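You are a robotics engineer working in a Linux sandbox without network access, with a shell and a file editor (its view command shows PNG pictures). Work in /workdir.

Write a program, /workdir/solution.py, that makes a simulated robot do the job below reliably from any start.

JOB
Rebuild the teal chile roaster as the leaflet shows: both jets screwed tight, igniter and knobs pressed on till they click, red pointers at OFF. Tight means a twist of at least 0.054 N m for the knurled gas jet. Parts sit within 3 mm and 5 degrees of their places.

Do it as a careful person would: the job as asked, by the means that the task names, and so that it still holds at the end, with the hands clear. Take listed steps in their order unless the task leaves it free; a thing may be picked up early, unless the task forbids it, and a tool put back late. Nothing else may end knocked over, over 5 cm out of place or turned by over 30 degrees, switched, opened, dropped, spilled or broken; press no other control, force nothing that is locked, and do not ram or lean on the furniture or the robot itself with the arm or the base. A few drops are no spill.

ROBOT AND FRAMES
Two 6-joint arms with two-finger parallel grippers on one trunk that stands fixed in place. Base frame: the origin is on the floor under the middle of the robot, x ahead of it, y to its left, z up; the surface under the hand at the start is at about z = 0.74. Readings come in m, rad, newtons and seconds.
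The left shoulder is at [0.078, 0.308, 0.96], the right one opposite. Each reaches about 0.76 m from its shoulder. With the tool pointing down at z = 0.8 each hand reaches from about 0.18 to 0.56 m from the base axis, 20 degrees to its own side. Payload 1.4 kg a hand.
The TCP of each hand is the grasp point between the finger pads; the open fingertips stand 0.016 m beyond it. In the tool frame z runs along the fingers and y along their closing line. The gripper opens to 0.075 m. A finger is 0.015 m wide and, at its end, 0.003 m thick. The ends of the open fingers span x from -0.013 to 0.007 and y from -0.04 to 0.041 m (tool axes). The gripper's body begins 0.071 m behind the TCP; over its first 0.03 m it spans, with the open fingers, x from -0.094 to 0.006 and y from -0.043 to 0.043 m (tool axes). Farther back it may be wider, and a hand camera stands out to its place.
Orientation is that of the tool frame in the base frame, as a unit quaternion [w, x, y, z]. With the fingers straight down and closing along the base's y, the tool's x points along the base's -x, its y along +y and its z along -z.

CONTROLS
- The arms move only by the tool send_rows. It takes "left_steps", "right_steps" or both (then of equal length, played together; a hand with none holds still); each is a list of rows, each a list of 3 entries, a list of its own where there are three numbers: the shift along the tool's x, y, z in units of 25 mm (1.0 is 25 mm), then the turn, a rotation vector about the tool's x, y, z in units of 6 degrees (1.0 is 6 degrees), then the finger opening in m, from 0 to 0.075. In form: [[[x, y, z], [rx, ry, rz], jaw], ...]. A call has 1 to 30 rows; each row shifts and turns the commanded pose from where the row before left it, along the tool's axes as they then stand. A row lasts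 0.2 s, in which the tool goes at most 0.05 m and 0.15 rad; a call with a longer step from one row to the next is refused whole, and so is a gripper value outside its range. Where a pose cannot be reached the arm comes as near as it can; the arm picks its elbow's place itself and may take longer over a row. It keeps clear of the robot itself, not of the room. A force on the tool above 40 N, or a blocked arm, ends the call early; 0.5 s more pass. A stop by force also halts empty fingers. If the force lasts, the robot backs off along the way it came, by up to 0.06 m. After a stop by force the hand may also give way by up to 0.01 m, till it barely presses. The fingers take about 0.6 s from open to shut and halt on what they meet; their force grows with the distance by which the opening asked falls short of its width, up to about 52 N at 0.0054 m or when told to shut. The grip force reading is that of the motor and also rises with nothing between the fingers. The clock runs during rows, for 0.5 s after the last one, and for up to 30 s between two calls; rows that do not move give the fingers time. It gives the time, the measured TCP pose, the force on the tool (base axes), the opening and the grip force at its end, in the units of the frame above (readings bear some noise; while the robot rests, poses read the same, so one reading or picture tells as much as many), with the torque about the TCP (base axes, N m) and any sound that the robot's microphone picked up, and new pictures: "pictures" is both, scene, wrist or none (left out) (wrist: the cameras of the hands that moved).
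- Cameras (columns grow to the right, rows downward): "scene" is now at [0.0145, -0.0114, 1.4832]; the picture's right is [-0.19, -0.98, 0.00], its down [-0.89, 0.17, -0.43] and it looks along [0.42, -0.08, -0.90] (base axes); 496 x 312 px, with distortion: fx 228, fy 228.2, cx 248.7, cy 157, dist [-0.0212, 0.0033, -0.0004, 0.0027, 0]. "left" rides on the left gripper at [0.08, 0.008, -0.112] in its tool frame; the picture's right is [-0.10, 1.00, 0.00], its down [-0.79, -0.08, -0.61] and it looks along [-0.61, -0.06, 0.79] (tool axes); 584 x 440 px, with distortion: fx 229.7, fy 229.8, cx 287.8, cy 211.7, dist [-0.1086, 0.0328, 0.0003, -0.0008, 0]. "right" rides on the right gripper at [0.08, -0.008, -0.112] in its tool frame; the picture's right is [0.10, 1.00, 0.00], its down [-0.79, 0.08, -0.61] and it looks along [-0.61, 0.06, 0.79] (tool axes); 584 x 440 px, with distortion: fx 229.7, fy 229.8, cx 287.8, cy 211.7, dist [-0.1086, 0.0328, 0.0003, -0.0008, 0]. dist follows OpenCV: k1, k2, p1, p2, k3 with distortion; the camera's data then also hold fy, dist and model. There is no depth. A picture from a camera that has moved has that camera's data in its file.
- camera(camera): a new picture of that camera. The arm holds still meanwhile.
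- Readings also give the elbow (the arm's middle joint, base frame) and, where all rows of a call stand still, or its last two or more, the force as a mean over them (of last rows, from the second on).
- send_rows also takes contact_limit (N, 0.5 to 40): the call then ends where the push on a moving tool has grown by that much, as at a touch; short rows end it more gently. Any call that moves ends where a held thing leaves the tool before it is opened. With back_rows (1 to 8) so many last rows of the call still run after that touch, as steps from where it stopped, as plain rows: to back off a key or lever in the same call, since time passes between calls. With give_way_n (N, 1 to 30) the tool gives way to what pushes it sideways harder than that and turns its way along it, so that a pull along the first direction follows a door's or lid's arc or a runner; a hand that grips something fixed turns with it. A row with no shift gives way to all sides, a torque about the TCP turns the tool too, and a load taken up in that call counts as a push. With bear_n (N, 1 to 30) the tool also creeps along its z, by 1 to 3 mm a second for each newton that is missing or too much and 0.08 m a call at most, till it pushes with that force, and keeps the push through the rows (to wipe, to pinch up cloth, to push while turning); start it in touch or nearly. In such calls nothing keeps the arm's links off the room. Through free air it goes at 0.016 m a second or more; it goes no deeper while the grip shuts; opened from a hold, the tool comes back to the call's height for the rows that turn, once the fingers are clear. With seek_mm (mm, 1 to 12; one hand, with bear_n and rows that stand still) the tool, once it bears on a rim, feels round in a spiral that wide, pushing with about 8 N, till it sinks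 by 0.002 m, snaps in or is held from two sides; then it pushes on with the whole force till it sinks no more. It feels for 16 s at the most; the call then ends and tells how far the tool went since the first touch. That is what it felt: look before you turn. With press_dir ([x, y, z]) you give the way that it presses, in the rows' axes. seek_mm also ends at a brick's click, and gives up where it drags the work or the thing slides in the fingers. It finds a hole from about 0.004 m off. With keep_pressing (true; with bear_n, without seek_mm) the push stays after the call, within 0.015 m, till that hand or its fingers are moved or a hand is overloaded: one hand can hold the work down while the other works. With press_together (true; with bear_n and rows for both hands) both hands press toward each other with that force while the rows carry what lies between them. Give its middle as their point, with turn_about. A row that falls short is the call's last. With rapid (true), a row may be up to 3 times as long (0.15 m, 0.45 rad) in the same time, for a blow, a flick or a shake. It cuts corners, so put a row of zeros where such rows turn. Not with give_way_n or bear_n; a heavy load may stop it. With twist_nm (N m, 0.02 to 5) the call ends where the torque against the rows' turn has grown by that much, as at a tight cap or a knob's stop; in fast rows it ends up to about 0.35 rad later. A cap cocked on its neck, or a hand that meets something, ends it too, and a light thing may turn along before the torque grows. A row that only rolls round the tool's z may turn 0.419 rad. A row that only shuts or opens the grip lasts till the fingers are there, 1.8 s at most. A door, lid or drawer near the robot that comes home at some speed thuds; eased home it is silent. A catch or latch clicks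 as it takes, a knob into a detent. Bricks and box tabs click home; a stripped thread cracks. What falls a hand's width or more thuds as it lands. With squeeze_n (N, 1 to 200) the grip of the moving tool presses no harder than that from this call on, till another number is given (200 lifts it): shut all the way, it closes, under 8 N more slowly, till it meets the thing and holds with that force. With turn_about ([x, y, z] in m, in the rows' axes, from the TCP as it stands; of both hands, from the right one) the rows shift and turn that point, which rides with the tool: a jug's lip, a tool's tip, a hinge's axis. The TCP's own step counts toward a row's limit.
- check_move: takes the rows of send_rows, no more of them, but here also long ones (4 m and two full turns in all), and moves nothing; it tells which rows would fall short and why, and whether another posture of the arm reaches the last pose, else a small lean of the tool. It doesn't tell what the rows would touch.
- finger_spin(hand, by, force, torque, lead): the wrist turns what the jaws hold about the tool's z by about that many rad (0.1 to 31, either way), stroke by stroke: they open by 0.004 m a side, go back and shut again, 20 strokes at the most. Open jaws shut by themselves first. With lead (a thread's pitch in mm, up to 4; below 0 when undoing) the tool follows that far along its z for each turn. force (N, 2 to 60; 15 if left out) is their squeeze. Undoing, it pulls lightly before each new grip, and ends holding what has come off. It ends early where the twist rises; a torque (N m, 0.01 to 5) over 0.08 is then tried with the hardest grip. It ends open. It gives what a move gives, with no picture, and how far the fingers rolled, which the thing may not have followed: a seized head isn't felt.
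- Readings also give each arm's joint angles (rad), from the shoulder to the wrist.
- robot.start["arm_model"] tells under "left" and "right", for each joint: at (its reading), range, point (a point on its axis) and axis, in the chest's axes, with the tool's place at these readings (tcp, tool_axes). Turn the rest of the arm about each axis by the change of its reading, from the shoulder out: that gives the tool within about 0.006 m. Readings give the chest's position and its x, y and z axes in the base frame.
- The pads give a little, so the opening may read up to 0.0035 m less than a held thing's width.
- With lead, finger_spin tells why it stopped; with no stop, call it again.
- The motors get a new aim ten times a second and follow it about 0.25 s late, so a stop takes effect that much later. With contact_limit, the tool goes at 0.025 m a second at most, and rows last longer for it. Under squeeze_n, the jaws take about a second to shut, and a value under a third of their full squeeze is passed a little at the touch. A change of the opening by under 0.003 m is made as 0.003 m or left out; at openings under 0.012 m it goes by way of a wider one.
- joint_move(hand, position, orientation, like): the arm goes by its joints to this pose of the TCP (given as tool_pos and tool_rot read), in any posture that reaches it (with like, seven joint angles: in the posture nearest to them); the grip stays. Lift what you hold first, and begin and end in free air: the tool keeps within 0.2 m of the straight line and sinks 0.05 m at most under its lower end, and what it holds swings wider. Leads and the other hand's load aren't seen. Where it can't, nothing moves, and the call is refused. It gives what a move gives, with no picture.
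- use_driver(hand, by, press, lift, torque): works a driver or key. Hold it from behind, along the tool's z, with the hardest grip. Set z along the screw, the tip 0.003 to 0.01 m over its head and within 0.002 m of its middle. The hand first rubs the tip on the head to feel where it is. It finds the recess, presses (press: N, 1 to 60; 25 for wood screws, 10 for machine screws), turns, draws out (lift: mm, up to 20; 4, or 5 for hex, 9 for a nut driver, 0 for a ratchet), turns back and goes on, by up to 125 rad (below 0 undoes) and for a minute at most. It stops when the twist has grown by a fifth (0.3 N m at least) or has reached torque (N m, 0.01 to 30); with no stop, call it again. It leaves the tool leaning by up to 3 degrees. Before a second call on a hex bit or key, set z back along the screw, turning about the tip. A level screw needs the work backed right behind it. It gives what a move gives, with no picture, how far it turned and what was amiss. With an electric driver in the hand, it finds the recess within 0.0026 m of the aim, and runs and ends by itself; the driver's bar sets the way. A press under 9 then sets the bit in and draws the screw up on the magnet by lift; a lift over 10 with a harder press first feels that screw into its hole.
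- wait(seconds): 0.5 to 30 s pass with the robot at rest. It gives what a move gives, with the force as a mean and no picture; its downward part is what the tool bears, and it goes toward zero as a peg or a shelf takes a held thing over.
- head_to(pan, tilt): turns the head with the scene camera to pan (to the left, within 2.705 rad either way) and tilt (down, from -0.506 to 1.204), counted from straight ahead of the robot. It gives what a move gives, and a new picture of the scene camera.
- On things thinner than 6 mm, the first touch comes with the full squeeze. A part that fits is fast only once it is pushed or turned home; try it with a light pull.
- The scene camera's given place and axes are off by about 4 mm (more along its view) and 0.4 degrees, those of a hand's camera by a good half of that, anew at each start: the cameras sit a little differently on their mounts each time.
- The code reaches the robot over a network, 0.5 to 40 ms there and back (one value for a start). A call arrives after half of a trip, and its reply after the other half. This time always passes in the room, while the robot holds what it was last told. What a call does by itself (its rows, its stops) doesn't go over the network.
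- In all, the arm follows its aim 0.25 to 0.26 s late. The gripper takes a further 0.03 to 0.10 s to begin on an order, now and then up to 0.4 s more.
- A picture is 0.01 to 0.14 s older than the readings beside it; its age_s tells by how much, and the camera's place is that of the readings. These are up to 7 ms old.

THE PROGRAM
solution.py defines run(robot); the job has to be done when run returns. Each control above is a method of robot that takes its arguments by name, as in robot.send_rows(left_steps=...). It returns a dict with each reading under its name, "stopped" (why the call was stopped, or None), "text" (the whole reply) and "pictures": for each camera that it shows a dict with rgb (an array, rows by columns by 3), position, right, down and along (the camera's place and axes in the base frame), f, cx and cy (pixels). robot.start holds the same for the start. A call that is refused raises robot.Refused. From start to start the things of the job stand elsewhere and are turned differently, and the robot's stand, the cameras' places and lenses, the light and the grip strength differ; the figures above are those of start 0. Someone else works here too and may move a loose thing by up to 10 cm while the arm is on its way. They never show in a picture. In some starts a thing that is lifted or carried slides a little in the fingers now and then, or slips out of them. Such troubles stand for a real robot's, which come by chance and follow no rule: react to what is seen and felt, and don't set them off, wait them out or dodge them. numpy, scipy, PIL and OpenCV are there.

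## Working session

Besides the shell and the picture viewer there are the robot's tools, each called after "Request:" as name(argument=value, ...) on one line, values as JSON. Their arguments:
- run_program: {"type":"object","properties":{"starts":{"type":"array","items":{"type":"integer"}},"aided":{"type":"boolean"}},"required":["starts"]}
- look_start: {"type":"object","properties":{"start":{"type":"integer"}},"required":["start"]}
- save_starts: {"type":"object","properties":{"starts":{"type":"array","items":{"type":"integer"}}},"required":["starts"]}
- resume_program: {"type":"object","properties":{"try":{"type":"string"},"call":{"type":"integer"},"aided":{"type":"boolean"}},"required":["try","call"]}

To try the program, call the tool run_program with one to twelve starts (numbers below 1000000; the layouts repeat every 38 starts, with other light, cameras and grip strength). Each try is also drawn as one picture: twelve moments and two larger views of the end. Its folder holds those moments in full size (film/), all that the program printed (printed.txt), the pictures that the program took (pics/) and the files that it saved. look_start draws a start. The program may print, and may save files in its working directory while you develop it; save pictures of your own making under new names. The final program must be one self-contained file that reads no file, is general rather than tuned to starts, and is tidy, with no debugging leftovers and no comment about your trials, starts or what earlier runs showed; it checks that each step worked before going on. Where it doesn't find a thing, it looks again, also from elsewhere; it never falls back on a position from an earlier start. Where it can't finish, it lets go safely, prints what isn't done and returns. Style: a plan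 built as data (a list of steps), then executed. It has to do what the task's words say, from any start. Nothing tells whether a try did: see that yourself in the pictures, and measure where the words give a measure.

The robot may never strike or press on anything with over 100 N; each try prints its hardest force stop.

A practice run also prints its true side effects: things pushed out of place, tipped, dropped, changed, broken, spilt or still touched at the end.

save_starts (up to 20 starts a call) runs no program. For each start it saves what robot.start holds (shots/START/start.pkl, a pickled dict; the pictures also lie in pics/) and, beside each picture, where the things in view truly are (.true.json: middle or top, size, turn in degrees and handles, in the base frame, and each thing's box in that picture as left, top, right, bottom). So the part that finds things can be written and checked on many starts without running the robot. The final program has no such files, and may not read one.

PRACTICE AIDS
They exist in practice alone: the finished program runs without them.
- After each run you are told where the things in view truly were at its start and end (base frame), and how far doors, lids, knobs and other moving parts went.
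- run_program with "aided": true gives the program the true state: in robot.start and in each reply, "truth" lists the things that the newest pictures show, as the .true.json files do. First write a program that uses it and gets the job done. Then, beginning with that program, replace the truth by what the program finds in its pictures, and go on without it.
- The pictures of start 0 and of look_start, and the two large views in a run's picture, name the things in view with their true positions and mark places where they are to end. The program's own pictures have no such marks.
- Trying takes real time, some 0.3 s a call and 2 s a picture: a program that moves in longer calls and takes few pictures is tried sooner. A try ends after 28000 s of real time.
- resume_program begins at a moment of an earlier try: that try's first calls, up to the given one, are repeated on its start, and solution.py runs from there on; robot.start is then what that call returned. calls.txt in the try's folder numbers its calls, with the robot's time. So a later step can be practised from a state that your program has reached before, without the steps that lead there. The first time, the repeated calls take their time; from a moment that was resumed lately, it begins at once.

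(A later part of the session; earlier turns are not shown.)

Request:
run_program(starts=[200,201,202,203,204,205,206,207,208,209,210,211])

```text
start 200: the program ran to its end; ended at 2049 s after 1094 calls; force stops 0; side effects: none; picture: runs/058_start200/film.png
truly, at the start (base frame, m): chile roaster middle [0.557, -0.011, 0.779], turned -87.0 degrees; burner body middle [0.685, 0.221, 0.767], turned 107.0 degrees; large flame ring middle [0.647, 0.367, 0.753], turned -90.0 degrees; large flame cover middle [0.498, 0.365, 0.752], turned -90.0 degrees; small flame ring middle [0.556, 0.175, 0.753], turned 86.0 degrees; small flame cover middle [0.53, 0.255, 0.753], turned -90.0 degrees; pan support middle [0.464, -0.285, 0.784], turned -180.0 degrees; pan support middle [0.464, -0.325, 0.784], turned -180.0 degrees; pan support middle [0.464, -0.365, 0.784], turned -180.0 degrees; pan support middle [0.464, -0.405, 0.784], turned -180.0 degrees; roasting screen middle [0.622, -0.3, 0.758], turned -90.0 degrees; knurled gas jet middle [0.422, -0.185, 0.77], turned -90.0 degrees; knurled gas jet middle [0.468, -0.185, 0.77], turned -90.0 degrees; spark igniter middle [0.499, -0.247, 0.746], turned 75.0 degrees; gas knob middle [0.425, 0.178, 0.76], turned 12.0 degrees; gas knob middle [0.396, 0.258, 0.757], turned -39.0 degrees
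truly, at the end (base frame, m): chile roaster middle [0.344, -0.014, 0.779], turned -93.0 degrees; burner body middle [0.368, -0.015, 0.822], turned 88.0 degrees; large flame cover middle [0.368, -0.017, 0.838], turned -95.0 degrees; small flame cover middle [0.367, -0.016, 0.851], turned 72.0 degrees; pan support middle [0.42, -0.076, 0.839], turned -48.0 degrees; pan support middle [0.427, 0.039, 0.839], turned 42.0 degrees; pan support middle [0.312, 0.045, 0.839], turned 132.0 degrees; pan support middle [0.306, -0.07, 0.839], turned -138.0 degrees; roasting screen middle [0.365, -0.054, 0.888], turned -92.0 degrees; spark igniter middle [0.292, -0.012, 0.817], turned 146.0 degrees; gas knob middle [0.232, 0.047, 0.816], turned -93.0 degrees; gas knob middle [0.226, -0.063, 0.816], turned -93.0 degrees; mill spindle middle [0.445, 0.498, 0.838], turned -90.0 degrees; crank washer middle [0.445, 0.548, 0.778], turned -90.0 degrees; spindle block middle [0.445, 0.52, 0.758], turned -90.0 degrees; parts stand middle [0.445, -0.295, 0.751], turned -90.0 degrees
Done: screw in the left gas jet.
Done: screw in the right gas jet.
Trouble: the igniter is not where it was.
Done: press in the igniter.
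Done: set the burner body over the jets.
Done: set on the large flame ring.
Done: set on the large flame cover.
Done: set on the small flame ring.
Done: set on the small flame cover.
Done: put in the back left pan support.
Done: put in the back right pan support.
Done: put in the front left pan support.
Done: put in the front right pan support.
Done: press on the left knob.
Done: press on the right knob.
Trouble: stopped in row 3 (right hand): the held thing left the tool.
Done: lay the screen on the supports.

start 201: the program ran to its end; ended at 2424 s after 1300 calls; force stops 0; side effects: none; picture: runs/058_start201/film.png
truly, at the start (base frame, m): chile roaster middle [0.568, -0.013, 0.779], turned -88.0 degrees; burner body middle [0.647, 0.221, 0.767], turned -90.0 degrees; large flame ring middle [0.63, 0.349, 0.753], turned -91.0 degrees; large flame cover middle [0.454, 0.371, 0.752], turned -87.0 degrees; small flame ring middle [0.53, 0.183, 0.753], turned -90.0 degrees; small flame cover middle [0.546, 0.245, 0.753], turned -173.0 degrees; pan support middle [0.464, -0.285, 0.784], turned -180.0 degrees; pan support middle [0.464, -0.325, 0.784], turned -180.0 degrees; pan support middle [0.464, -0.365, 0.784], turned -180.0 degrees; pan support middle [0.464, -0.405, 0.784], turned -180.0 degrees; roasting screen middle [0.626, -0.401, 0.758], turned 89.0 degrees; knurled gas jet middle [0.422, -0.185, 0.77], turned -90.0 degrees; knurled gas jet middle [0.468, -0.185, 0.77], turned -90.0 degrees; spark igniter middle [0.389, -0.229, 0.746], turned 139.0 degrees; gas knob middle [0.469, 0.174, 0.76], turned -133.0 degrees; gas knob middle [0.477, 0.26, 0.76], turned -178.0 degrees
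truly, at the end (base frame, m): chile roaster middle [0.328, -0.01, 0.779], turned -91.0 degrees; burner body middle [0.35, -0.01, 0.822], turned -90.0 degrees; large flame ring middle [0.351, -0.011, 0.831], turned -93.0 degrees; large flame cover middle [0.35, -0.011, 0.838], turned -90.0 degrees; small flame ring middle [0.35, -0.01, 0.843], turned 30.0 degrees; small flame cover middle [0.35, -0.011, 0.851], turned -8.0 degrees; pan support middle [0.406, -0.068, 0.839], turned -46.0 degrees; pan support middle [0.291, -0.067, 0.839], turned -136.0 degrees; pan support middle [0.292, 0.047, 0.839], turned 134.0 degrees; pan support middle [0.407, 0.046, 0.839], turned 44.0 degrees; roasting screen middle [0.626, -0.401, 0.758], turned 89.0 degrees; spark igniter middle [0.276, -0.01, 0.817], turned 171.0 degrees; gas knob middle [0.211, -0.064, 0.816], turned -90.0 degrees; gas knob middle [0.212, 0.046, 0.816], turned -90.0 degrees; mill spindle middle [0.445, 0.498, 0.838], turned -90.0 degrees; crank washer middle [0.445, 0.548, 0.778], turned -90.0 degrees
Done: screw in the left gas jet.
Trouble: stopped in row 3 (right hand): the held thing left the tool.
Done: screw in the right gas jet.
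Trouble: no igniter is to be found.
Trouble: the fingers did not close on the part.
Done: press in the igniter.
Done: set the burner body over the jets.
Done: set on the large flame ring.
Done: set on the large flame cover.
Done: set on the small flame ring.
Done: set on the small flame cover.
Done: put in the back left pan support.
Done: put in the back right pan support.
Done: put in the front left pan support.
Done: put in the front right pan support.
Done: press on the left knob.
Done: press on the right knob.
Trouble: need at least one array to concatenate.
Trouble: need at least one array to concatenate.
Trouble: need at least one array to concatenate.
Trouble: need at least one array to concatenate.
Trouble: need at least one array to concatenate.
Trouble: need at least one array to concatenate.
Trouble: need at least one array to concatenate.
Trouble: need at least one array to concatenate.
Trouble: need at least one array to concatenate.
Trouble: need at least one array to concatenate.
Trouble: need at least one array to concatenate.
Trouble: need at least one array to concatenate.
Trouble: need at least one array to concatenate.
Trouble: need at least one array to concatenate.
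Stopped, because need at least one array to concatenate. Not done:
- lay the screen on the supports

start 202: the program ran to its end; ended at 1762 s after 978 calls; force stops 0; side effects: none; picture: runs/058_start202/film.png
truly, at the start (base frame, m): chile roaster middle [0.573, -0.05, 0.779], turned -90.0 degrees; burner body middle [0.714, 0.18, 0.767], turned -4.0 degrees; large flame ring middle [0.647, 0.317, 0.753], turned -90.0 degrees; large flame cover middle [0.498, 0.315, 0.752], turned -90.0 degrees; small flame ring middle [0.53, 0.133, 0.753], turned -90.0 degrees; small flame cover middle [0.53, 0.205, 0.753], turned -90.0 degrees; pan support middle [0.464, -0.335, 0.784], turned -180.0 degrees; pan support middle [0.464, -0.375, 0.784], turned -180.0 degrees; pan support middle [0.464, -0.415, 0.784], turned -180.0 degrees; pan support middle [0.464, -0.455, 0.784], turned -180.0 degrees; roasting screen middle [0.623, -0.334, 0.758], turned -90.0 degrees; knurled gas jet middle [0.422, -0.235, 0.77], turned -90.0 degrees; knurled gas jet middle [0.468, -0.235, 0.77], turned -90.0 degrees; spark igniter middle [0.497, -0.293, 0.746], turned 75.0 degrees; gas knob middle [0.4, 0.128, 0.758], turned 127.0 degrees; gas knob middle [0.445, 0.209, 0.76], turned -125.0 degrees
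truly, at the end (base frame, m): chile roaster middle [0.333, -0.053, 0.779], turned -97.0 degrees; burner body middle [0.354, -0.057, 0.822], turned -97.0 degrees; large flame cover middle [0.354, -0.057, 0.838], turned -158.0 degrees; small flame cover middle [0.354, -0.056, 0.851], turned -127.0 degrees; pan support middle [0.291, -0.106, 0.839], turned -142.0 degrees; pan support middle [0.305, 0.008, 0.839], turned 128.0 degrees; pan support middle [0.418, -0.006, 0.839], turned 38.0 degrees; pan support middle [0.404, -0.12, 0.839], turned -52.0 degrees; roasting screen middle [0.35, -0.093, 0.888], turned -98.0 degrees; spark igniter middle [0.281, -0.047, 0.817], turned 2.0 degrees; gas knob middle [0.211, -0.093, 0.816], turned -97.0 degrees; gas knob middle [0.225, 0.016, 0.816], turned -97.0 degrees; mill spindle middle [0.445, 0.448, 0.838], turned -90.0 degrees; crank washer middle [0.445, 0.498, 0.778], turned -90.0 degrees; spindle block middle [0.445, 0.47, 0.758], turned -90.0 degrees; parts stand middle [0.445, -0.345, 0.751], turned -90.0 degrees
Done: screw in the left gas jet.
Done: screw in the right gas jet.
Done: press in the igniter.
Done: set the burner body over the jets.
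Done: set on the large flame ring.
Done: set on the large flame cover.
Trouble: stopped in row 6 (left hand): the held thing left the tool.
Done: set on the small flame ring.
Done: set on the small flame cover.
Done: put in the back left pan support.
Done: put in the back right pan support.
Trouble: the pan support has moved in the fingers.
Done: put in the front left pan support.
Done: put in the front right pan support.
Done: press on the left knob.
Done: press on the right knob.
Done: lay the screen on the supports.

start 203: the program ran to its end; ended at 1945 s after 1047 calls; force stops 0; side effects: none; picture: runs/058_start203/film.png
truly, at the start (base frame, m): chile roaster middle [0.563, -0.004, 0.779], turned -88.0 degrees; burner body middle [0.654, 0.219, 0.767], turned -89.0 degrees; large flame ring middle [0.651, 0.365, 0.753], turned -89.0 degrees; large flame cover middle [0.503, 0.36, 0.752], turned -89.0 degrees; small flame ring middle [0.536, 0.231, 0.753], turned 98.0 degrees; small flame cover middle [0.341, 0.36, 0.747], turned -17.0 degrees; pan support middle [0.466, -0.292, 0.784], turned -180.0 degrees; pan support middle [0.466, -0.332, 0.784], turned -180.0 degrees; pan support middle [0.466, -0.372, 0.784], turned -180.0 degrees; pan support middle [0.467, -0.412, 0.784], turned -180.0 degrees; roasting screen middle [0.622, -0.3, 0.758], turned -90.0 degrees; knurled gas jet middle [0.423, -0.192, 0.77], turned -90.0 degrees; knurled gas jet middle [0.469, -0.192, 0.77], turned -90.0 degrees; spark igniter middle [0.392, -0.227, 0.746], turned -115.0 degrees; gas knob middle [0.403, 0.18, 0.757], turned -167.0 degrees; gas knob middle [0.452, 0.253, 0.76], turned -124.0 degrees
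truly, at the end (base frame, m): chile roaster middle [0.338, -0.008, 0.779], turned -94.0 degrees; burner body middle [0.36, -0.008, 0.822], turned -93.0 degrees; large flame ring middle [0.36, -0.008, 0.831], turned -95.0 degrees; large flame cover middle [0.361, -0.008, 0.838], turned -94.0 degrees; small flame ring middle [0.36, -0.008, 0.843], turned -104.0 degrees; small flame cover middle [0.36, -0.009, 0.851], turned 40.0 degrees; pan support middle [0.421, 0.044, 0.839], turned 41.0 degrees; pan support middle [0.306, 0.052, 0.839], turned 131.0 degrees; pan support middle [0.414, -0.07, 0.839], turned -49.0 degrees; pan support middle [0.299, -0.062, 0.839], turned -139.0 degrees; roasting screen middle [0.357, -0.047, 0.888], turned -93.0 degrees; spark igniter middle [0.286, -0.004, 0.817], turned -110.0 degrees; gas knob middle [0.219, -0.055, 0.816], turned -93.0 degrees; gas knob middle [0.226, 0.055, 0.816], turned -94.0 degrees; mill spindle middle [0.445, 0.498, 0.838], turned -90.0 degrees; crank washer middle [0.445, 0.548, 0.778], turned -90.0 degrees
Done: screw in the left gas jet.
Done: screw in the right gas jet.
Done: press in the igniter.
Done: set the burner body over the jets.
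Done: set on the large flame ring.
Done: set on the large flame cover.
Done: set on the small flame ring.
Done: set on the small flame cover.
Done: put in the back left pan support.
Done: put in the back right pan support.
Done: put in the front left pan support.
Done: put in the front right pan support.
Done: press on the left knob.
Done: press on the right knob.
Done: lay the screen on the supports.

start 204: the program ran to its end; ended at 2005 s after 1136 calls; force stops 0; side effects: none; picture: runs/058_start204/film.png
truly, at the start (base frame, m): chile roaster middle [0.547, 0.0, 0.779], turned -91.0 degrees; burner body middle [0.647, 0.221, 0.767], turned -90.0 degrees; large flame ring middle [0.689, 0.362, 0.753], turned -92.0 degrees; large flame cover middle [0.498, 0.365, 0.752], turned -90.0 degrees; small flame ring middle [0.38, 0.174, 0.747], turned -59.0 degrees; small flame cover middle [0.53, 0.263, 0.753], turned -27.0 degrees; pan support middle [0.464, -0.285, 0.784], turned -180.0 degrees; pan support middle [0.464, -0.325, 0.784], turned -180.0 degrees; pan support middle [0.464, -0.365, 0.784], turned -180.0 degrees; pan support middle [0.464, -0.405, 0.784], turned -180.0 degrees; roasting screen middle [0.622, -0.316, 0.758], turned -89.0 degrees; knurled gas jet middle [0.422, -0.185, 0.77], turned -90.0 degrees; knurled gas jet middle [0.468, -0.185, 0.77], turned -90.0 degrees; spark igniter middle [0.445, -0.235, 0.769], turned -90.0 degrees; gas knob middle [0.462, 0.177, 0.76], turned -161.0 degrees; gas knob middle [0.402, 0.294, 0.758], turned 91.0 degrees
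truly, at the end (base frame, m): chile roaster middle [0.333, 0.001, 0.779], turned -87.0 degrees; burner body middle [0.356, 0.002, 0.822], turned -87.0 degrees; large flame cover middle [0.356, 0.002, 0.838], turned -87.0 degrees; small flame cover middle [0.357, 0.002, 0.851], turned 96.0 degrees; pan support middle [0.3, -0.058, 0.839], turned -132.0 degrees; pan support middle [0.294, 0.056, 0.839], turned 138.0 degrees; pan support middle [0.409, 0.062, 0.839], turned 48.0 degrees; pan support middle [0.414, -0.053, 0.839], turned -42.0 degrees; roasting screen middle [0.356, -0.034, 0.888], turned -87.0 degrees; spark igniter middle [0.281, -0.002, 0.817], turned -91.0 degrees; gas knob middle [0.219, -0.06, 0.816], turned -86.0 degrees; gas knob middle [0.214, 0.05, 0.816], turned -86.0 degrees; mill spindle middle [0.445, 0.498, 0.838], turned -90.0 degrees; crank washer middle [0.445, 0.548, 0.778], turned -90.0 degrees; spindle block middle [0.445, 0.52, 0.758], turned -90.0 degrees; parts stand middle [0.445, -0.295, 0.751], turned -90.0 degrees
Done: screw in the left gas jet.
Done: screw in the right gas jet.
Done: press in the igniter.
Done: set the burner body over the jets.
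Done: set on the large flame ring.
Trouble: the large flame cover does not sit right.
Done: set on the large flame cover.
Done: set on the small flame ring.
Trouble: the small flame cover does not sit right.
Trouble: the small flame cover does not sit right.
Trouble: the small flame cover does not sit right.
Done: set on the small flame cover.
Done: put in the back left pan support.
Done: put in the back right pan support.
Done: put in the front left pan support.
Done: put in the front right pan support.
Trouble: the gas knob is not where it was.
Done: press on the left knob.
Done: press on the right knob.
Trouble: the roasting screen does not sit right.
Done: lay the screen on the supports.

start 205: the program ran to its end; ended at 542 s after 303 calls; force stops 0; side effects: none; picture: runs/058_start205/film.png
truly, at the start (base frame, m): chile roaster middle [0.545, -0.015, 0.779], turned -92.0 degrees; burner body middle [0.647, 0.221, 0.767], turned -90.0 degrees; large flame ring middle [0.686, 0.365, 0.753], turned 8.0 degrees; large flame cover middle [0.498, 0.365, 0.752], turned -90.0 degrees; small flame ring middle [0.543, 0.254, 0.753], turned -71.0 degrees; small flame cover middle [0.373, 0.318, 0.747], turned -172.0 degrees; pan support middle [0.464, -0.285, 0.784], turned -180.0 degrees; pan support middle [0.464, -0.325, 0.784], turned -180.0 degrees; pan support middle [0.464, -0.365, 0.784], turned -180.0 degrees; pan support middle [0.464, -0.405, 0.784], turned -180.0 degrees; roasting screen middle [0.621, -0.306, 0.758], turned -88.0 degrees; knurled gas jet middle [0.422, -0.185, 0.77], turned -90.0 degrees; knurled gas jet middle [0.468, -0.185, 0.77], turned -90.0 degrees; spark igniter middle [0.445, -0.235, 0.769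], turned -90.0 degrees; gas knob middle [0.416, 0.196, 0.76], turned 139.0 degrees; gas knob middle [0.471, 0.267, 0.76], turned -11.0 degrees
truly, at the end (base frame, m): chile roaster middle [0.383, -0.059, 0.779], turned -8.0 degrees; burner body middle [0.647, 0.221, 0.767], turned -90.0 degrees; large flame ring middle [0.686, 0.365, 0.753], turned 8.0 degrees; large flame cover middle [0.498, 0.365, 0.752], turned -90.0 degrees; small flame ring middle [0.543, 0.254, 0.753], turned -71.0 degrees; small flame cover middle [0.373, 0.318, 0.747], turned -172.0 degrees; pan support middle [0.52, -0.301, 0.784], turned 158.0 degrees; pan support middle [0.505, -0.338, 0.784], turned 158.0 degrees; pan support middle [0.49, -0.376, 0.784], turned 157.0 degrees; pan support middle [0.474, -0.412, 0.784], turned 157.0 degrees; roasting screen middle [0.661, -0.322, 0.758], turned -88.0 degrees; knurled gas jet middle [0.364, -0.034, 0.81], turned 152.0 degrees; spark igniter middle [0.522, -0.249, 0.769], turned -105.0 degrees; gas knob middle [0.416, 0.196, 0.76], turned 139.0 degrees; gas knob middle [0.471, 0.267, 0.76], turned -11.0 degrees; mill spindle middle [0.445, 0.498, 0.838], turned -90.0 degrees
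Trouble: the fingers did not close on the jet.
Trouble: the roaster is not where it was.
Trouble: the roaster is not in sight.
Trouble: the roaster is not where it was.
Trouble: the roaster is not in sight.
Trouble: the roaster is not where it was.
Trouble: the roaster is not in sight.
Trouble: the roaster is not where it was.
Trouble: the roaster is not in sight.
Trouble: the roaster is not where it was.
Trouble: the roaster is not in sight.
Trouble: the roaster is not where it was.
Trouble: the roaster is not in sight.
Trouble: the roaster is not where it was.
Stopped, because the roaster is not where it was. Not done:
- screw in the left gas jet
- screw in the right gas jet
- press in the igniter
- set the burner body over the jets
- set on the large flame ring
- set on the large flame cover
- set on the small flame ring
- set on the small flame cover
- put in the back left pan support
- put in the back right pan support
- put in the front left pan support
- put in the front right pan support
- press on the left knob
- press on the right knob
- lay the screen on the supports

start 206: the program ran to its end; ended at 1796 s after 995 calls; force stops 0; side effects: none; picture: runs/058_start206/film.png
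truly, at the start (base frame, m): chile roaster middle [0.555, 0.003, 0.779], turned -88.0 degrees; burner body middle [0.702, 0.218, 0.767], turned -177.0 degrees; large flame ring middle [0.647, 0.367, 0.753], turned -90.0 degrees; large flame cover middle [0.498, 0.365, 0.752], turned -90.0 degrees; small flame ring middle [0.55, 0.236, 0.753], turned -95.0 degrees; small flame cover middle [0.363, 0.289, 0.747], turned 145.0 degrees; pan support middle [0.466, -0.275, 0.784], turned -178.0 degrees; pan support middle [0.468, -0.315, 0.784], turned -178.0 degrees; pan support middle [0.469, -0.355, 0.784], turned -178.0 degrees; pan support middle [0.47, -0.395, 0.784], turned -178.0 degrees; roasting screen middle [0.622, -0.3, 0.758], turned -90.0 degrees; knurled gas jet middle [0.421, -0.176, 0.77], turned -88.0 degrees; knurled gas jet middle [0.467, -0.175, 0.77], turned -88.0 degrees; spark igniter middle [0.446, -0.226, 0.769], turned -88.0 degrees; gas knob middle [0.492, 0.178, 0.76], turned -86.0 degrees; gas knob middle [0.445, 0.259, 0.76], turned -125.0 degrees
truly, at the end (base frame, m): chile roaster middle [0.337, 0.011, 0.779], turned -82.0 degrees; burner body middle [0.36, 0.016, 0.822], turned -84.0 degrees; large flame cover middle [0.359, 0.015, 0.838], turned -82.0 degrees; small flame ring middle [0.36, 0.015, 0.843], turned 97.0 degrees; small flame cover middle [0.361, 0.015, 0.851], turned 168.0 degrees; pan support middle [0.31, -0.05, 0.839], turned -127.0 degrees; pan support middle [0.294, 0.063, 0.839], turned 143.0 degrees; pan support middle [0.407, 0.08, 0.839], turned 53.0 degrees; pan support middle [0.423, -0.034, 0.839], turned -37.0 degrees; roasting screen middle [0.363, -0.023, 0.888], turned -82.0 degrees; spark igniter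 middle [0.286, 0.004, 0.817], turned -84.0 degrees; gas knob middle [0.23, -0.06, 0.816], turned -82.0 degrees; gas knob middle [0.215, 0.049, 0.816], turned -81.0 degrees; mill spindle middle [0.445, 0.498, 0.838], turned -90.0 degrees; crank washer middle [0.445, 0.548, 0.778], turned -90.0 degrees; spindle block middle [0.445, 0.52, 0.758], turned -90.0 degrees
Done: screw in the left gas jet.
Done: screw in the right gas jet.
Done: press in the igniter.
Trouble: the burner body does not sit right.
Done: set the burner body over the jets.
Done: set on the large flame ring.
Done: set on the large flame cover.
Done: set on the small flame ring.
Done: set on the small flame cover.
Done: put in the back left pan support.
Done: put in the back right pan support.
Done: put in the front left pan support.
Done: put in the front right pan support.
Done: press on the left knob.
Done: press on the right knob.
Done: lay the screen on the supports.

start 207: the program ran to its end; ended at 2032 s after 1129 calls; force stops 0; side effects: none; picture: runs/058_start207/film.png
truly, at the start (base frame, m): chile roaster middle [0.573, 0.05, 0.779], turned -90.0 degrees; burner body middle [0.714, 0.255, 0.767], turned -100.0 degrees; large flame ring middle [0.696, 0.403, 0.753], turned -89.0 degrees; large flame cover middle [0.498, 0.415, 0.752], turned -90.0 degrees; small flame ring middle [0.51, 0.231, 0.753], turned -42.0 degrees; small flame cover middle [0.53, 0.305, 0.753], turned -90.0 degrees; pan support middle [0.464, -0.235, 0.784], turned -180.0 degrees; pan support middle [0.464, -0.275, 0.784], turned -180.0 degrees; pan support middle [0.464, -0.315, 0.784], turned -180.0 degrees; pan support middle [0.464, -0.355, 0.784], turned -180.0 degrees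; roasting screen middle [0.625, -0.264, 0.758], turned -86.0 degrees; knurled gas jet middle [0.422, -0.135, 0.77], turned -90.0 degrees; knurled gas jet middle [0.468, -0.135, 0.77], turned -90.0 degrees; spark igniter middle [0.39, -0.222, 0.746], turned -113.0 degrees; gas knob middle [0.382, 0.245, 0.754], turned -53.0 degrees; gas knob middle [0.339, 0.35, 0.754], turned -158.0 degrees
truly, at the end (base frame, m): chile roaster middle [0.337, 0.053, 0.779], turned -86.0 degrees; burner body middle [0.359, 0.055, 0.822], turned 94.0 degrees; large flame ring middle [0.36, 0.054, 0.831], turned 116.0 degrees; large flame cover middle [0.359, 0.053, 0.838], turned -91.0 degrees; small flame ring middle [0.358, 0.054, 0.843], turned 82.0 degrees; small flame cover middle [0.358, 0.054, 0.851], turned -86.0 degrees; pan support middle [0.42, 0.002, 0.839], turned -40.0 degrees; pan support middle [0.412, 0.116, 0.839], turned 49.0 degrees; pan support middle [0.297, 0.107, 0.839], turned 139.0 degrees; pan support middle [0.306, -0.007, 0.839], turned -131.0 degrees; roasting screen middle [0.361, 0.017, 0.888], turned -84.0 degrees; spark igniter middle [0.285, 0.049, 0.817], turned -89.0 degrees; gas knob middle [0.226, -0.011, 0.816], turned -86.0 degrees; gas knob middle [0.217, 0.099, 0.816], turned -85.0 degrees; mill spindle middle [0.445, 0.548, 0.838], turned -90.0 degrees; crank washer middle [0.445, 0.598, 0.778], turned -90.0 degrees
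Done: screw in the left gas jet.
Done: screw in the right gas jet.
Done: press in the igniter.
Trouble: the fingers did not close on the part.
Done: set the burner body over the jets.
Done: set on the large flame ring.
Done: set on the large flame cover.
Done: set on the small flame ring.
Done: set on the small flame cover.
Done: put in the back left pan support.
Trouble: the pan support does not sit right.
Done: put in the back right pan support.
Trouble: the pan support has moved in the fingers.
Trouble: the pan support has moved in the fingers.
Trouble: the pan support does not sit right.
Done: put in the front left pan support.
Done: put in the front right pan support.
Done: press on the left knob.
Done: press on the right knob.
Trouble: the roasting screen does not sit right.
Done: lay the screen on the supports.

start 208: the program ran to its end; ended at 2063 s after 1133 calls; force stops 0; side effects: none; picture: runs/058_start208/film.png
truly, at the start (base frame, m): chile roaster middle [0.573, -0.1, 0.779], turned -90.0 degrees; burner body middle [0.656, 0.112, 0.767], turned -19.0 degrees; large flame ring middle [0.719, 0.258, 0.752], turned -95.0 degrees; large flame cover middle [0.47, 0.26, 0.752], turned 169.0 degrees; small flame ring middle [0.53, 0.083, 0.753], turned -90.0 degrees; small flame cover middle [0.526, 0.144, 0.753], turned -2.0 degrees; pan support middle [0.464, -0.374, 0.784], turned -180.0 degrees; pan support middle [0.464, -0.414, 0.784], turned -180.0 degrees; pan support middle [0.464, -0.454, 0.784], turned -180.0 degrees; pan support middle [0.464, -0.494, 0.784], turned -180.0 degrees; roasting screen middle [0.622, -0.4, 0.758], turned -90.0 degrees; knurled gas jet middle [0.422, -0.274, 0.77], turned -90.0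 degrees; spark igniter middle [0.389, -0.318, 0.746], turned -141.0 degrees; gas knob middle [0.445, 0.087, 0.76], turned -65.0 degrees; gas knob middle [0.379, 0.141, 0.754], turned -61.0 degrees; mill spindle middle [0.445, 0.398, 0.838], turned -90.0 degrees
truly, at the end (base frame, m): chile roaster middle [0.329, -0.1, 0.779], turned -95.0 degrees; burner body middle [0.352, -0.103, 0.822], turned -96.0 degrees; large flame ring middle [0.352, -0.102, 0.831], turned 154.0 degrees; large flame cover middle [0.351, -0.101, 0.838], turned 134.0 degrees; small flame ring middle [0.352, -0.102, 0.843], turned -110.0 degrees; small flame cover middle [0.351, -0.102, 0.851], turned -37.0 degrees; pan support middle [0.413, -0.05, 0.839], turned 40.0 degrees; pan support middle [0.403, -0.164, 0.839], turned -50.0 degrees; pan support middle [0.299, -0.04, 0.839], turned 130.0 degrees; pan support middle [0.29, -0.154, 0.839], turned -140.0 degrees; roasting screen middle [0.348, -0.138, 0.888], turned -94.0 degrees; spark igniter middle [0.278, -0.096, 0.817], turned -158.0 degrees; gas knob middle [0.209, -0.145, 0.816], turned -95.0 degrees; gas knob middle [0.218, -0.036, 0.816], turned -95.0 degrees; mill spindle middle [0.445, 0.398, 0.838], turned -90.0 degrees; crank washer middle [0.445, 0.448, 0.778], turned -90.0 degrees
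Done: screw in the left gas jet.
Done: screw in the right gas jet.
Done: press in the igniter.
Done: set the burner body over the jets.
Trouble: the large flame ring does not sit right.
Trouble: the fingers did not close on the part.
Trouble: the fingers did not close on the part.
Trouble: the fingers did not close on the part.
Trouble: the fingers did not close on the part.
Trouble: the fingers did not close on the part.
Trouble: the fingers did not close on the part.
Done: set on the large flame ring.
Done: set on the large flame cover.
Done: set on the small flame ring.
Done: set on the small flame cover.
Done: put in the back left pan support.
Done: put in the back right pan support.
Trouble: the pan support does not sit right.
Done: put in the front left pan support.
Done: put in the front right pan support.
Done: press on the left knob.
Done: press on the right knob.
Done: lay the screen on the supports.

start 209: the program ran to its end; ended at 1996 s after 1087 calls; force stops 0; side effects: none; picture: runs/058_start209/film.png
truly, at the start (base frame, m): chile roaster middle [0.61, 0.056, 0.779], turned -87.0 degrees; burner body middle [0.697, 0.271, 0.767], turned -90.0 degrees; large flame ring middle [0.713, 0.413, 0.753], turned -159.0 degrees; large flame cover middle [0.548, 0.415, 0.752], turned -90.0 degrees; small flame ring middle [0.58, 0.233, 0.753], turned -90.0 degrees; small flame cover middle [0.58, 0.305, 0.753], turned -90.0 degrees; pan support middle [0.521, -0.225, 0.784], turned -179.0 degrees; pan support middle [0.522, -0.265, 0.784], turned -179.0 degrees; pan support middle [0.522, -0.305, 0.784], turned -179.0 degrees; pan support middle [0.523, -0.345, 0.784], turned -179.0 degrees; roasting screen middle [0.672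, -0.25, 0.758], turned -90.0 degrees; knurled gas jet middle [0.477, -0.126, 0.77], turned -89.0 degrees; knurled gas jet middle [0.523, -0.125, 0.77], turned -89.0 degrees; spark igniter middle [0.501, -0.175, 0.769], turned -89.0 degrees; gas knob middle [0.477, 0.231, 0.76], turned 60.0 degrees; gas knob middle [0.466, 0.314, 0.76], turned -25.0 degrees
truly, at the end (base frame, m): chile roaster middle [0.333, 0.059, 0.779], turned -81.0 degrees; burner body middle [0.354, 0.062, 0.822], turned -81.0 degrees; large flame ring middle [0.355, 0.062, 0.831], turned 57.0 degrees; large flame cover middle [0.356, 0.061, 0.838], turned -83.0 degrees; small flame ring middle [0.355, 0.062, 0.843], turned -81.0 degrees; small flame cover middle [0.355, 0.062, 0.851], turned -81.0 degrees; pan support middle [0.403, 0.128, 0.839], turned 54.0 degrees; pan support middle [0.289, 0.11, 0.839], turned 144.0 degrees; pan support middle [0.421, 0.014, 0.839], turned -36.0 degrees; pan support middle [0.307, -0.004, 0.839], turned -126.0 degrees; roasting screen middle [0.359, 0.025, 0.888], turned -80.0 degrees; spark igniter middle [0.282, 0.05, 0.817], turned -82.0 degrees; gas knob middle [0.227, -0.014, 0.816], turned -81.0 degrees; gas knob middle [0.21, 0.095, 0.816], turned -79.0 degrees; mill spindle middle [0.495, 0.548, 0.838], turned -90.0 degrees; crank washer middle [0.495, 0.598, 0.778], turned -90.0 degrees
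Done: screw in the left gas jet.
Trouble: the gas jet is not where it was.
Done: screw in the right gas jet.
Done: press in the igniter.
Done: set the burner body over the jets.
Done: set on the large flame ring.
Done: set on the large flame cover.
Done: set on the small flame ring.
Done: set on the small flame cover.
Done: put in the back left pan support.
Done: put in the back right pan support.
Done: put in the front left pan support.
Done: put in the front right pan support.
Done: press on the left knob.
Done: press on the right knob.
Trouble: the fingers did not close on the part.
Trouble: the screen's handle can't be made out.
Trouble: the roasting screen is not where it was.
Trouble: the roasting screen does not sit right.
Done: lay the screen on the supports.

start 210: the program ran to its end; ended at 3063 s after 1641 calls; force stops 0; side effects: none; picture: runs/058_start210/film.png
truly, at the start (base frame, m): chile roaster middle [0.623, 0.06, 0.779], turned -90.0 degrees; burner body middle [0.709, 0.269, 0.767], turned -90.0 degrees; large flame ring middle [0.755, 0.41, 0.753], turned -104.0 degrees; large flame cover middle [0.559, 0.412, 0.752], turned -90.0 degrees; small flame ring middle [0.592, 0.23, 0.753], turned -90.0 degrees; small flame cover middle [0.529, 0.303, 0.753], turned 47.0 degrees; pan support middle [0.514, -0.235, 0.784], turned -180.0 degrees; pan support middle [0.514, -0.275, 0.784], turned -180.0 degrees; pan support middle [0.514, -0.315, 0.784], turned -180.0 degrees; pan support middle [0.514, -0.355, 0.784], turned -180.0 degrees; roasting screen middle [0.672, -0.25, 0.758], turned -90.0 degrees; knurled gas jet middle [0.472, -0.135, 0.77], turned -90.0 degrees; knurled gas jet middle [0.518, -0.135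, 0.77], turned -90.0 degrees; spark igniter middle [0.44, -0.173, 0.746], turned -99.0 degrees; gas knob middle [0.507, 0.233, 0.76], turned -65.0 degrees; gas knob middle [0.41, 0.396, 0.754], turned -2.0 degrees
truly, at the end (base frame, m): chile roaster middle [0.334, 0.063, 0.779], turned -82.0 degrees; burner body middle [0.357, 0.065, 0.822], turned -82.0 degrees; large flame ring middle [0.356, 0.065, 0.831], turned 101.0 degrees; large flame cover middle [0.355, 0.066, 0.838], turned 10.0 degrees; small flame ring middle [0.356, 0.066, 0.843], turned -171.0 degrees; small flame cover middle [0.356, 0.066, 0.851], turned 174.0 degrees; pan support middle [0.33, -0.023, 0.826], turned -62.0 degrees; pan support middle [0.405, 0.132, 0.839], turned 53.0 degrees; pan support middle [0.291, 0.115, 0.839], turned 143.0 degrees; pan support middle [0.421, 0.018, 0.839], turned -37.0 degrees; roasting screen middle [0.672, -0.25, 0.758], turned -90.0 degrees; spark igniter middle [0.283, 0.056, 0.817], turned -127.0 degrees; gas knob middle [0.507, 0.233, 0.76], turned -65.0 degrees; gas knob middle [0.41, 0.396, 0.754], turned -2.0 degrees; mill spindle middle [0.495, 0.548, 0.838], turned -90.0 degrees; crank washer middle [0.495, 0.598, 0.778], turned -90.0 degrees
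Trouble: the gas jet is not where it was.
Done: screw in the left gas jet.
Done: screw in the right gas jet.
Done: press in the igniter.
Trouble: the burner body does not sit right.
Done: set the burner body over the jets.
Trouble: the large flame ring lies where no hand can take it.
Done: set on the large flame ring.
Done: set on the large flame cover.
Done: set on the small flame ring.
Trouble: the small flame cover does not sit right.
Done: set on the small flame cover.
Trouble: the pan support does not go into its seat.
Done: put in the back left pan support.
Trouble: stopped in row 6 (left hand): the held thing left the tool.
Trouble: the pan support is not where it was.
Trouble: the pan support has moved in the fingers.
Trouble: the pan support has moved in the fingers.
Trouble: something is in the fingers' way.
Done: put in the back right pan support.
Done: put in the front left pan support.
Trouble: the pan support lies where no hand can take it.
Trouble: the pan support lies where no hand can take it.
Trouble: the pan support lies where no hand can take it.
Trouble: the pan support lies where no hand can take it.
Trouble: the pan support lies where no hand can take it.
Trouble: the pan support lies where no hand can take it.
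Trouble: the pan support lies where no hand can take it.
Trouble: the pan support lies where no hand can take it.
Trouble: the pan support lies where no hand can take it.
Trouble: the pan support lies where no hand can take it.
Trouble: the pan support lies where no hand can take it.
Trouble: the pan support lies where no hand can take it.
Trouble: the pan support lies where no hand can take it.
Trouble: the pan support lies where no hand can take it.
Stopped, because the pan support lies where no hand can take it. Not done:
- put in the front right pan support
- press on the left knob
- press on the right knob
- lay the screen on the supports

start 211: the program ran to its end; ended at 1935 s after 1059 calls; force stops 0; side effects: none; picture: runs/058_start211/film.png
truly, at the start (base frame, m): chile roaster middle [0.566, -0.068, 0.779], turned -90.0 degrees; burner body middle [0.647, 0.171, 0.767], turned -90.0 degrees; large flame ring middle [0.647, 0.317, 0.753], turned -90.0 degrees; large flame cover middle [0.498, 0.315, 0.752], turned -90.0 degrees; small flame ring middle [0.53, 0.133, 0.753], turned -90.0 degrees; small flame cover middle [0.351, 0.311, 0.747], turned 163.0 degrees; pan support middle [0.464, -0.335, 0.784], turned -180.0 degrees; pan support middle [0.464, -0.375, 0.784], turned -180.0 degrees; pan support middle [0.464, -0.415, 0.784], turned -180.0 degrees; pan support middle [0.464, -0.455, 0.784], turned -180.0 degrees; roasting screen middle [0.616, -0.355, 0.758], turned -90.0 degrees; knurled gas jet middle [0.422, -0.235, 0.77], turned -90.0 degrees; knurled gas jet middle [0.468, -0.235, 0.77], turned -90.0 degrees; gas knob middle [0.398, 0.136, 0.758], turned 79.0 degrees; gas knob middle [0.395, 0.203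, 0.757], turned -110.0 degrees; mill spindle middle [0.445, 0.448, 0.838], turned -90.0 degrees
truly, at the end (base frame, m): chile roaster middle [0.338, -0.074, 0.779], turned -95.0 degrees; burner body middle [0.361, -0.076, 0.822], turned -95.0 degrees; large flame cover middle [0.36, -0.075, 0.838], turned -146.0 degrees; small flame ring middle [0.361, -0.077, 0.843], turned -141.0 degrees; small flame cover middle [0.361, -0.077, 0.851], turned 19.0 degrees; pan support middle [0.412, -0.139, 0.839], turned -50.0 degrees; pan support middle [0.422, -0.025, 0.839], turned 40.0 degrees; pan support middle [0.308, -0.014, 0.839], turned 130.0 degrees; pan support middle [0.298, -0.128, 0.839], turned -140.0 degrees; roasting screen middle [0.357, -0.113, 0.888], turned -94.0 degrees; spark igniter middle [0.286, -0.069, 0.817], turned -96.0 degrees; gas knob middle [0.217, -0.118, 0.816], turned -97.0 degrees; gas knob middle [0.228, -0.009, 0.816], turned -97.0 degrees; mill spindle middle [0.445, 0.448, 0.838], turned -90.0 degrees; crank washer middle [0.445, 0.498, 0.778], turned -90.0 degrees; spindle block middle [0.445, 0.47, 0.758], turned -90.0 degrees
Done: screw in the left gas jet.
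Done: screw in the right gas jet.
Done: press in the igniter.
Trouble: stopped in row 8 (left hand): the held thing left the tool.
Done: set the burner body over the jets.
Trouble: stopped in row 5 (left hand): the held thing left the tool.
Done: set on the large flame ring.
Trouble: stopped in row 4 (left hand): the held thing left the tool.
Done: set on the large flame cover.
Done: set on the small flame ring.
Done: set on the small flame cover.
Done: put in the back left pan support.
Done: put in the back right pan support.
Done: put in the front left pan support.
Done: put in the front right pan support.
Trouble: the gas knob is not where it was.
Done: press on the left knob.
Done: press on the right knob.
Done: lay the screen on the supports.
```

```bash
cd /workdir && cp solution.py solution_058.py && ls runs/058_start201 runs/058_start205 && ls runs/058_start205/pics | wc -l && head -120 runs/058_start205/calls.txt | cut -c1-200 && grep -n "concatenate" src/*.py
```

```text
runs/058_start201:
calls.txt
film
film.png
pics
printed.txt
solution.py

runs/058_start205:
calls.txt
film
film.png
pics
printed.txt
solution.py
132
1 3.1 s send_rows
2 5.5 s send_rows
3 6.5 s head_to
4 13.2 s send_rows
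5 13.2 s camera
6 16.4 s send_rows
7 17.1 s send_rows
8 17.1 s camera
9 23.3 s send_rows
10 28.1 s send_rows
11 28.1 s camera
12 31.1 s send_rows
13 31.9 s send_rows
14 31.9 s camera
15 35.4 s send_rows
16 37.6 s send_rows
17 37.6 s camera
18 38.8 s send_rows
19 41.0 s send_rows
20 43.1 s send_rows
21 44.0 s send_rows
22 46.2 s send_rows
23 47.5 s send_rows
24 48.9 s send_rows
25 50.7 s send_rows
26 53.4 s send_rows
27 54.9 s send_rows
28 56.2 s send_rows
29 57.5 s send_rows
30 58.9 s send_rows
31 61.0 s send_rows
32 62.0 s send_rows
33 63.3 s send_rows
34 63.3 s camera
35 65.6 s send_rows
36 67.8 s send_rows
37 67.8 s camera
38 70.0 s send_rows
39 71.1 s send_rows
40 73.3 s send_rows
41 75.4 s send_rows
42 76.4 s send_rows
43 78.3 s send_rows
44 79.7 s send_rows
45 81.0 s send_rows
46 82.3 s send_rows
47 83.5 s send_rows
48 84.6 s send_rows
49 85.7 s send_rows
50 86.9 s send_rows
51 88.0 s send_rows
52 89.2 s send_rows
53 90.3 s send_rows
54 91.5 s send_rows
55 93.8 s send_rows
56 94.7 s send_rows
57 96.1 s send_rows
58 96.1 s camera
59 97.7 s send_rows
60 99.9 s send_rows
61 99.9 s camera
62 101.1 s send_rows
63 103.2 s send_rows
64 105.4 s send_rows
65 107.6 s send_rows
66 108.5 s send_rows
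67 110.5 s send_rows
68 111.8 s send_rows
69 113.2 s send_rows
70 114.3 s send_rows
71 115.1 s joint_move
72 117.7 s send_rows
73 118.5 s joint_move
74 121.3 s send_rows
75 122.1 s joint_move
76 124.8 s send_rows
77 125.7 s joint_move
78 128.4 s send_rows
79 129.4 s send_rows
80 130.2 s joint_move
81 133.0 s send_rows
82 133.8 s joint_move
83 136.4 s send_rows
84 137.2 s joint_move
85 139.7 s send_rows
86 140.6 s joint_move
87 143.1 s send_rows
88 143.9 s joint_move
89 146.5 s send_rows
90 147.3 s joint_move
91 148.5 s send_rows
92 149.4 s send_rows
93 150.8 s send_rows
94 150.8 s camera
95 153.7 s send_rows
96 154.5 s send_rows
97 154.5 s camera
98 159.6 s send_rows
99 160.3 s send_rows
100 160.3 s camera
101 166.5 s send_rows
102 169.9 s send_rows
103 170.6 s send_rows
104 170.6 s camera
105 176.6 s send_rows
106 177.3 s send_rows
107 177.3 s camera
108 184.0 s send_rows
109 187.4 s send_rows
110 189.6 s send_rows
111 189.6 s camera
112 192.3 s send_rows
113 194.4 s send_rows
114 195.6 s send_rows
115 197.7 s send_rows
116 199.9 s send_rows
117 202.0 s send_rows
118 203.4 s send_rows
119 204.5 s send_rows
120 207.3 s send_rows
src/20_arm.py:52:    joints = np.concatenate([SHOULDER[side] + joints, carry(T, np.array([(-35, 0, -55)]))], -2)
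src/20_arm.py:53:    return np.concatenate(np.linspace(joints[..., :-1, :], joints[..., 1:, :], 5), -2)
src/40_vision.py:57:        return np.concatenate([cv2.remap(image, np.float32(pixels[k:k + 30000]), None, cv2.INTER_LINEAR,
src/50_roaster.py:75:        scores, poses = np.concatenate(scores), np.array(poses)
src/52_models.py:71:        scores, poses = np.concatenate(scores), np.concatenate(poses)
```

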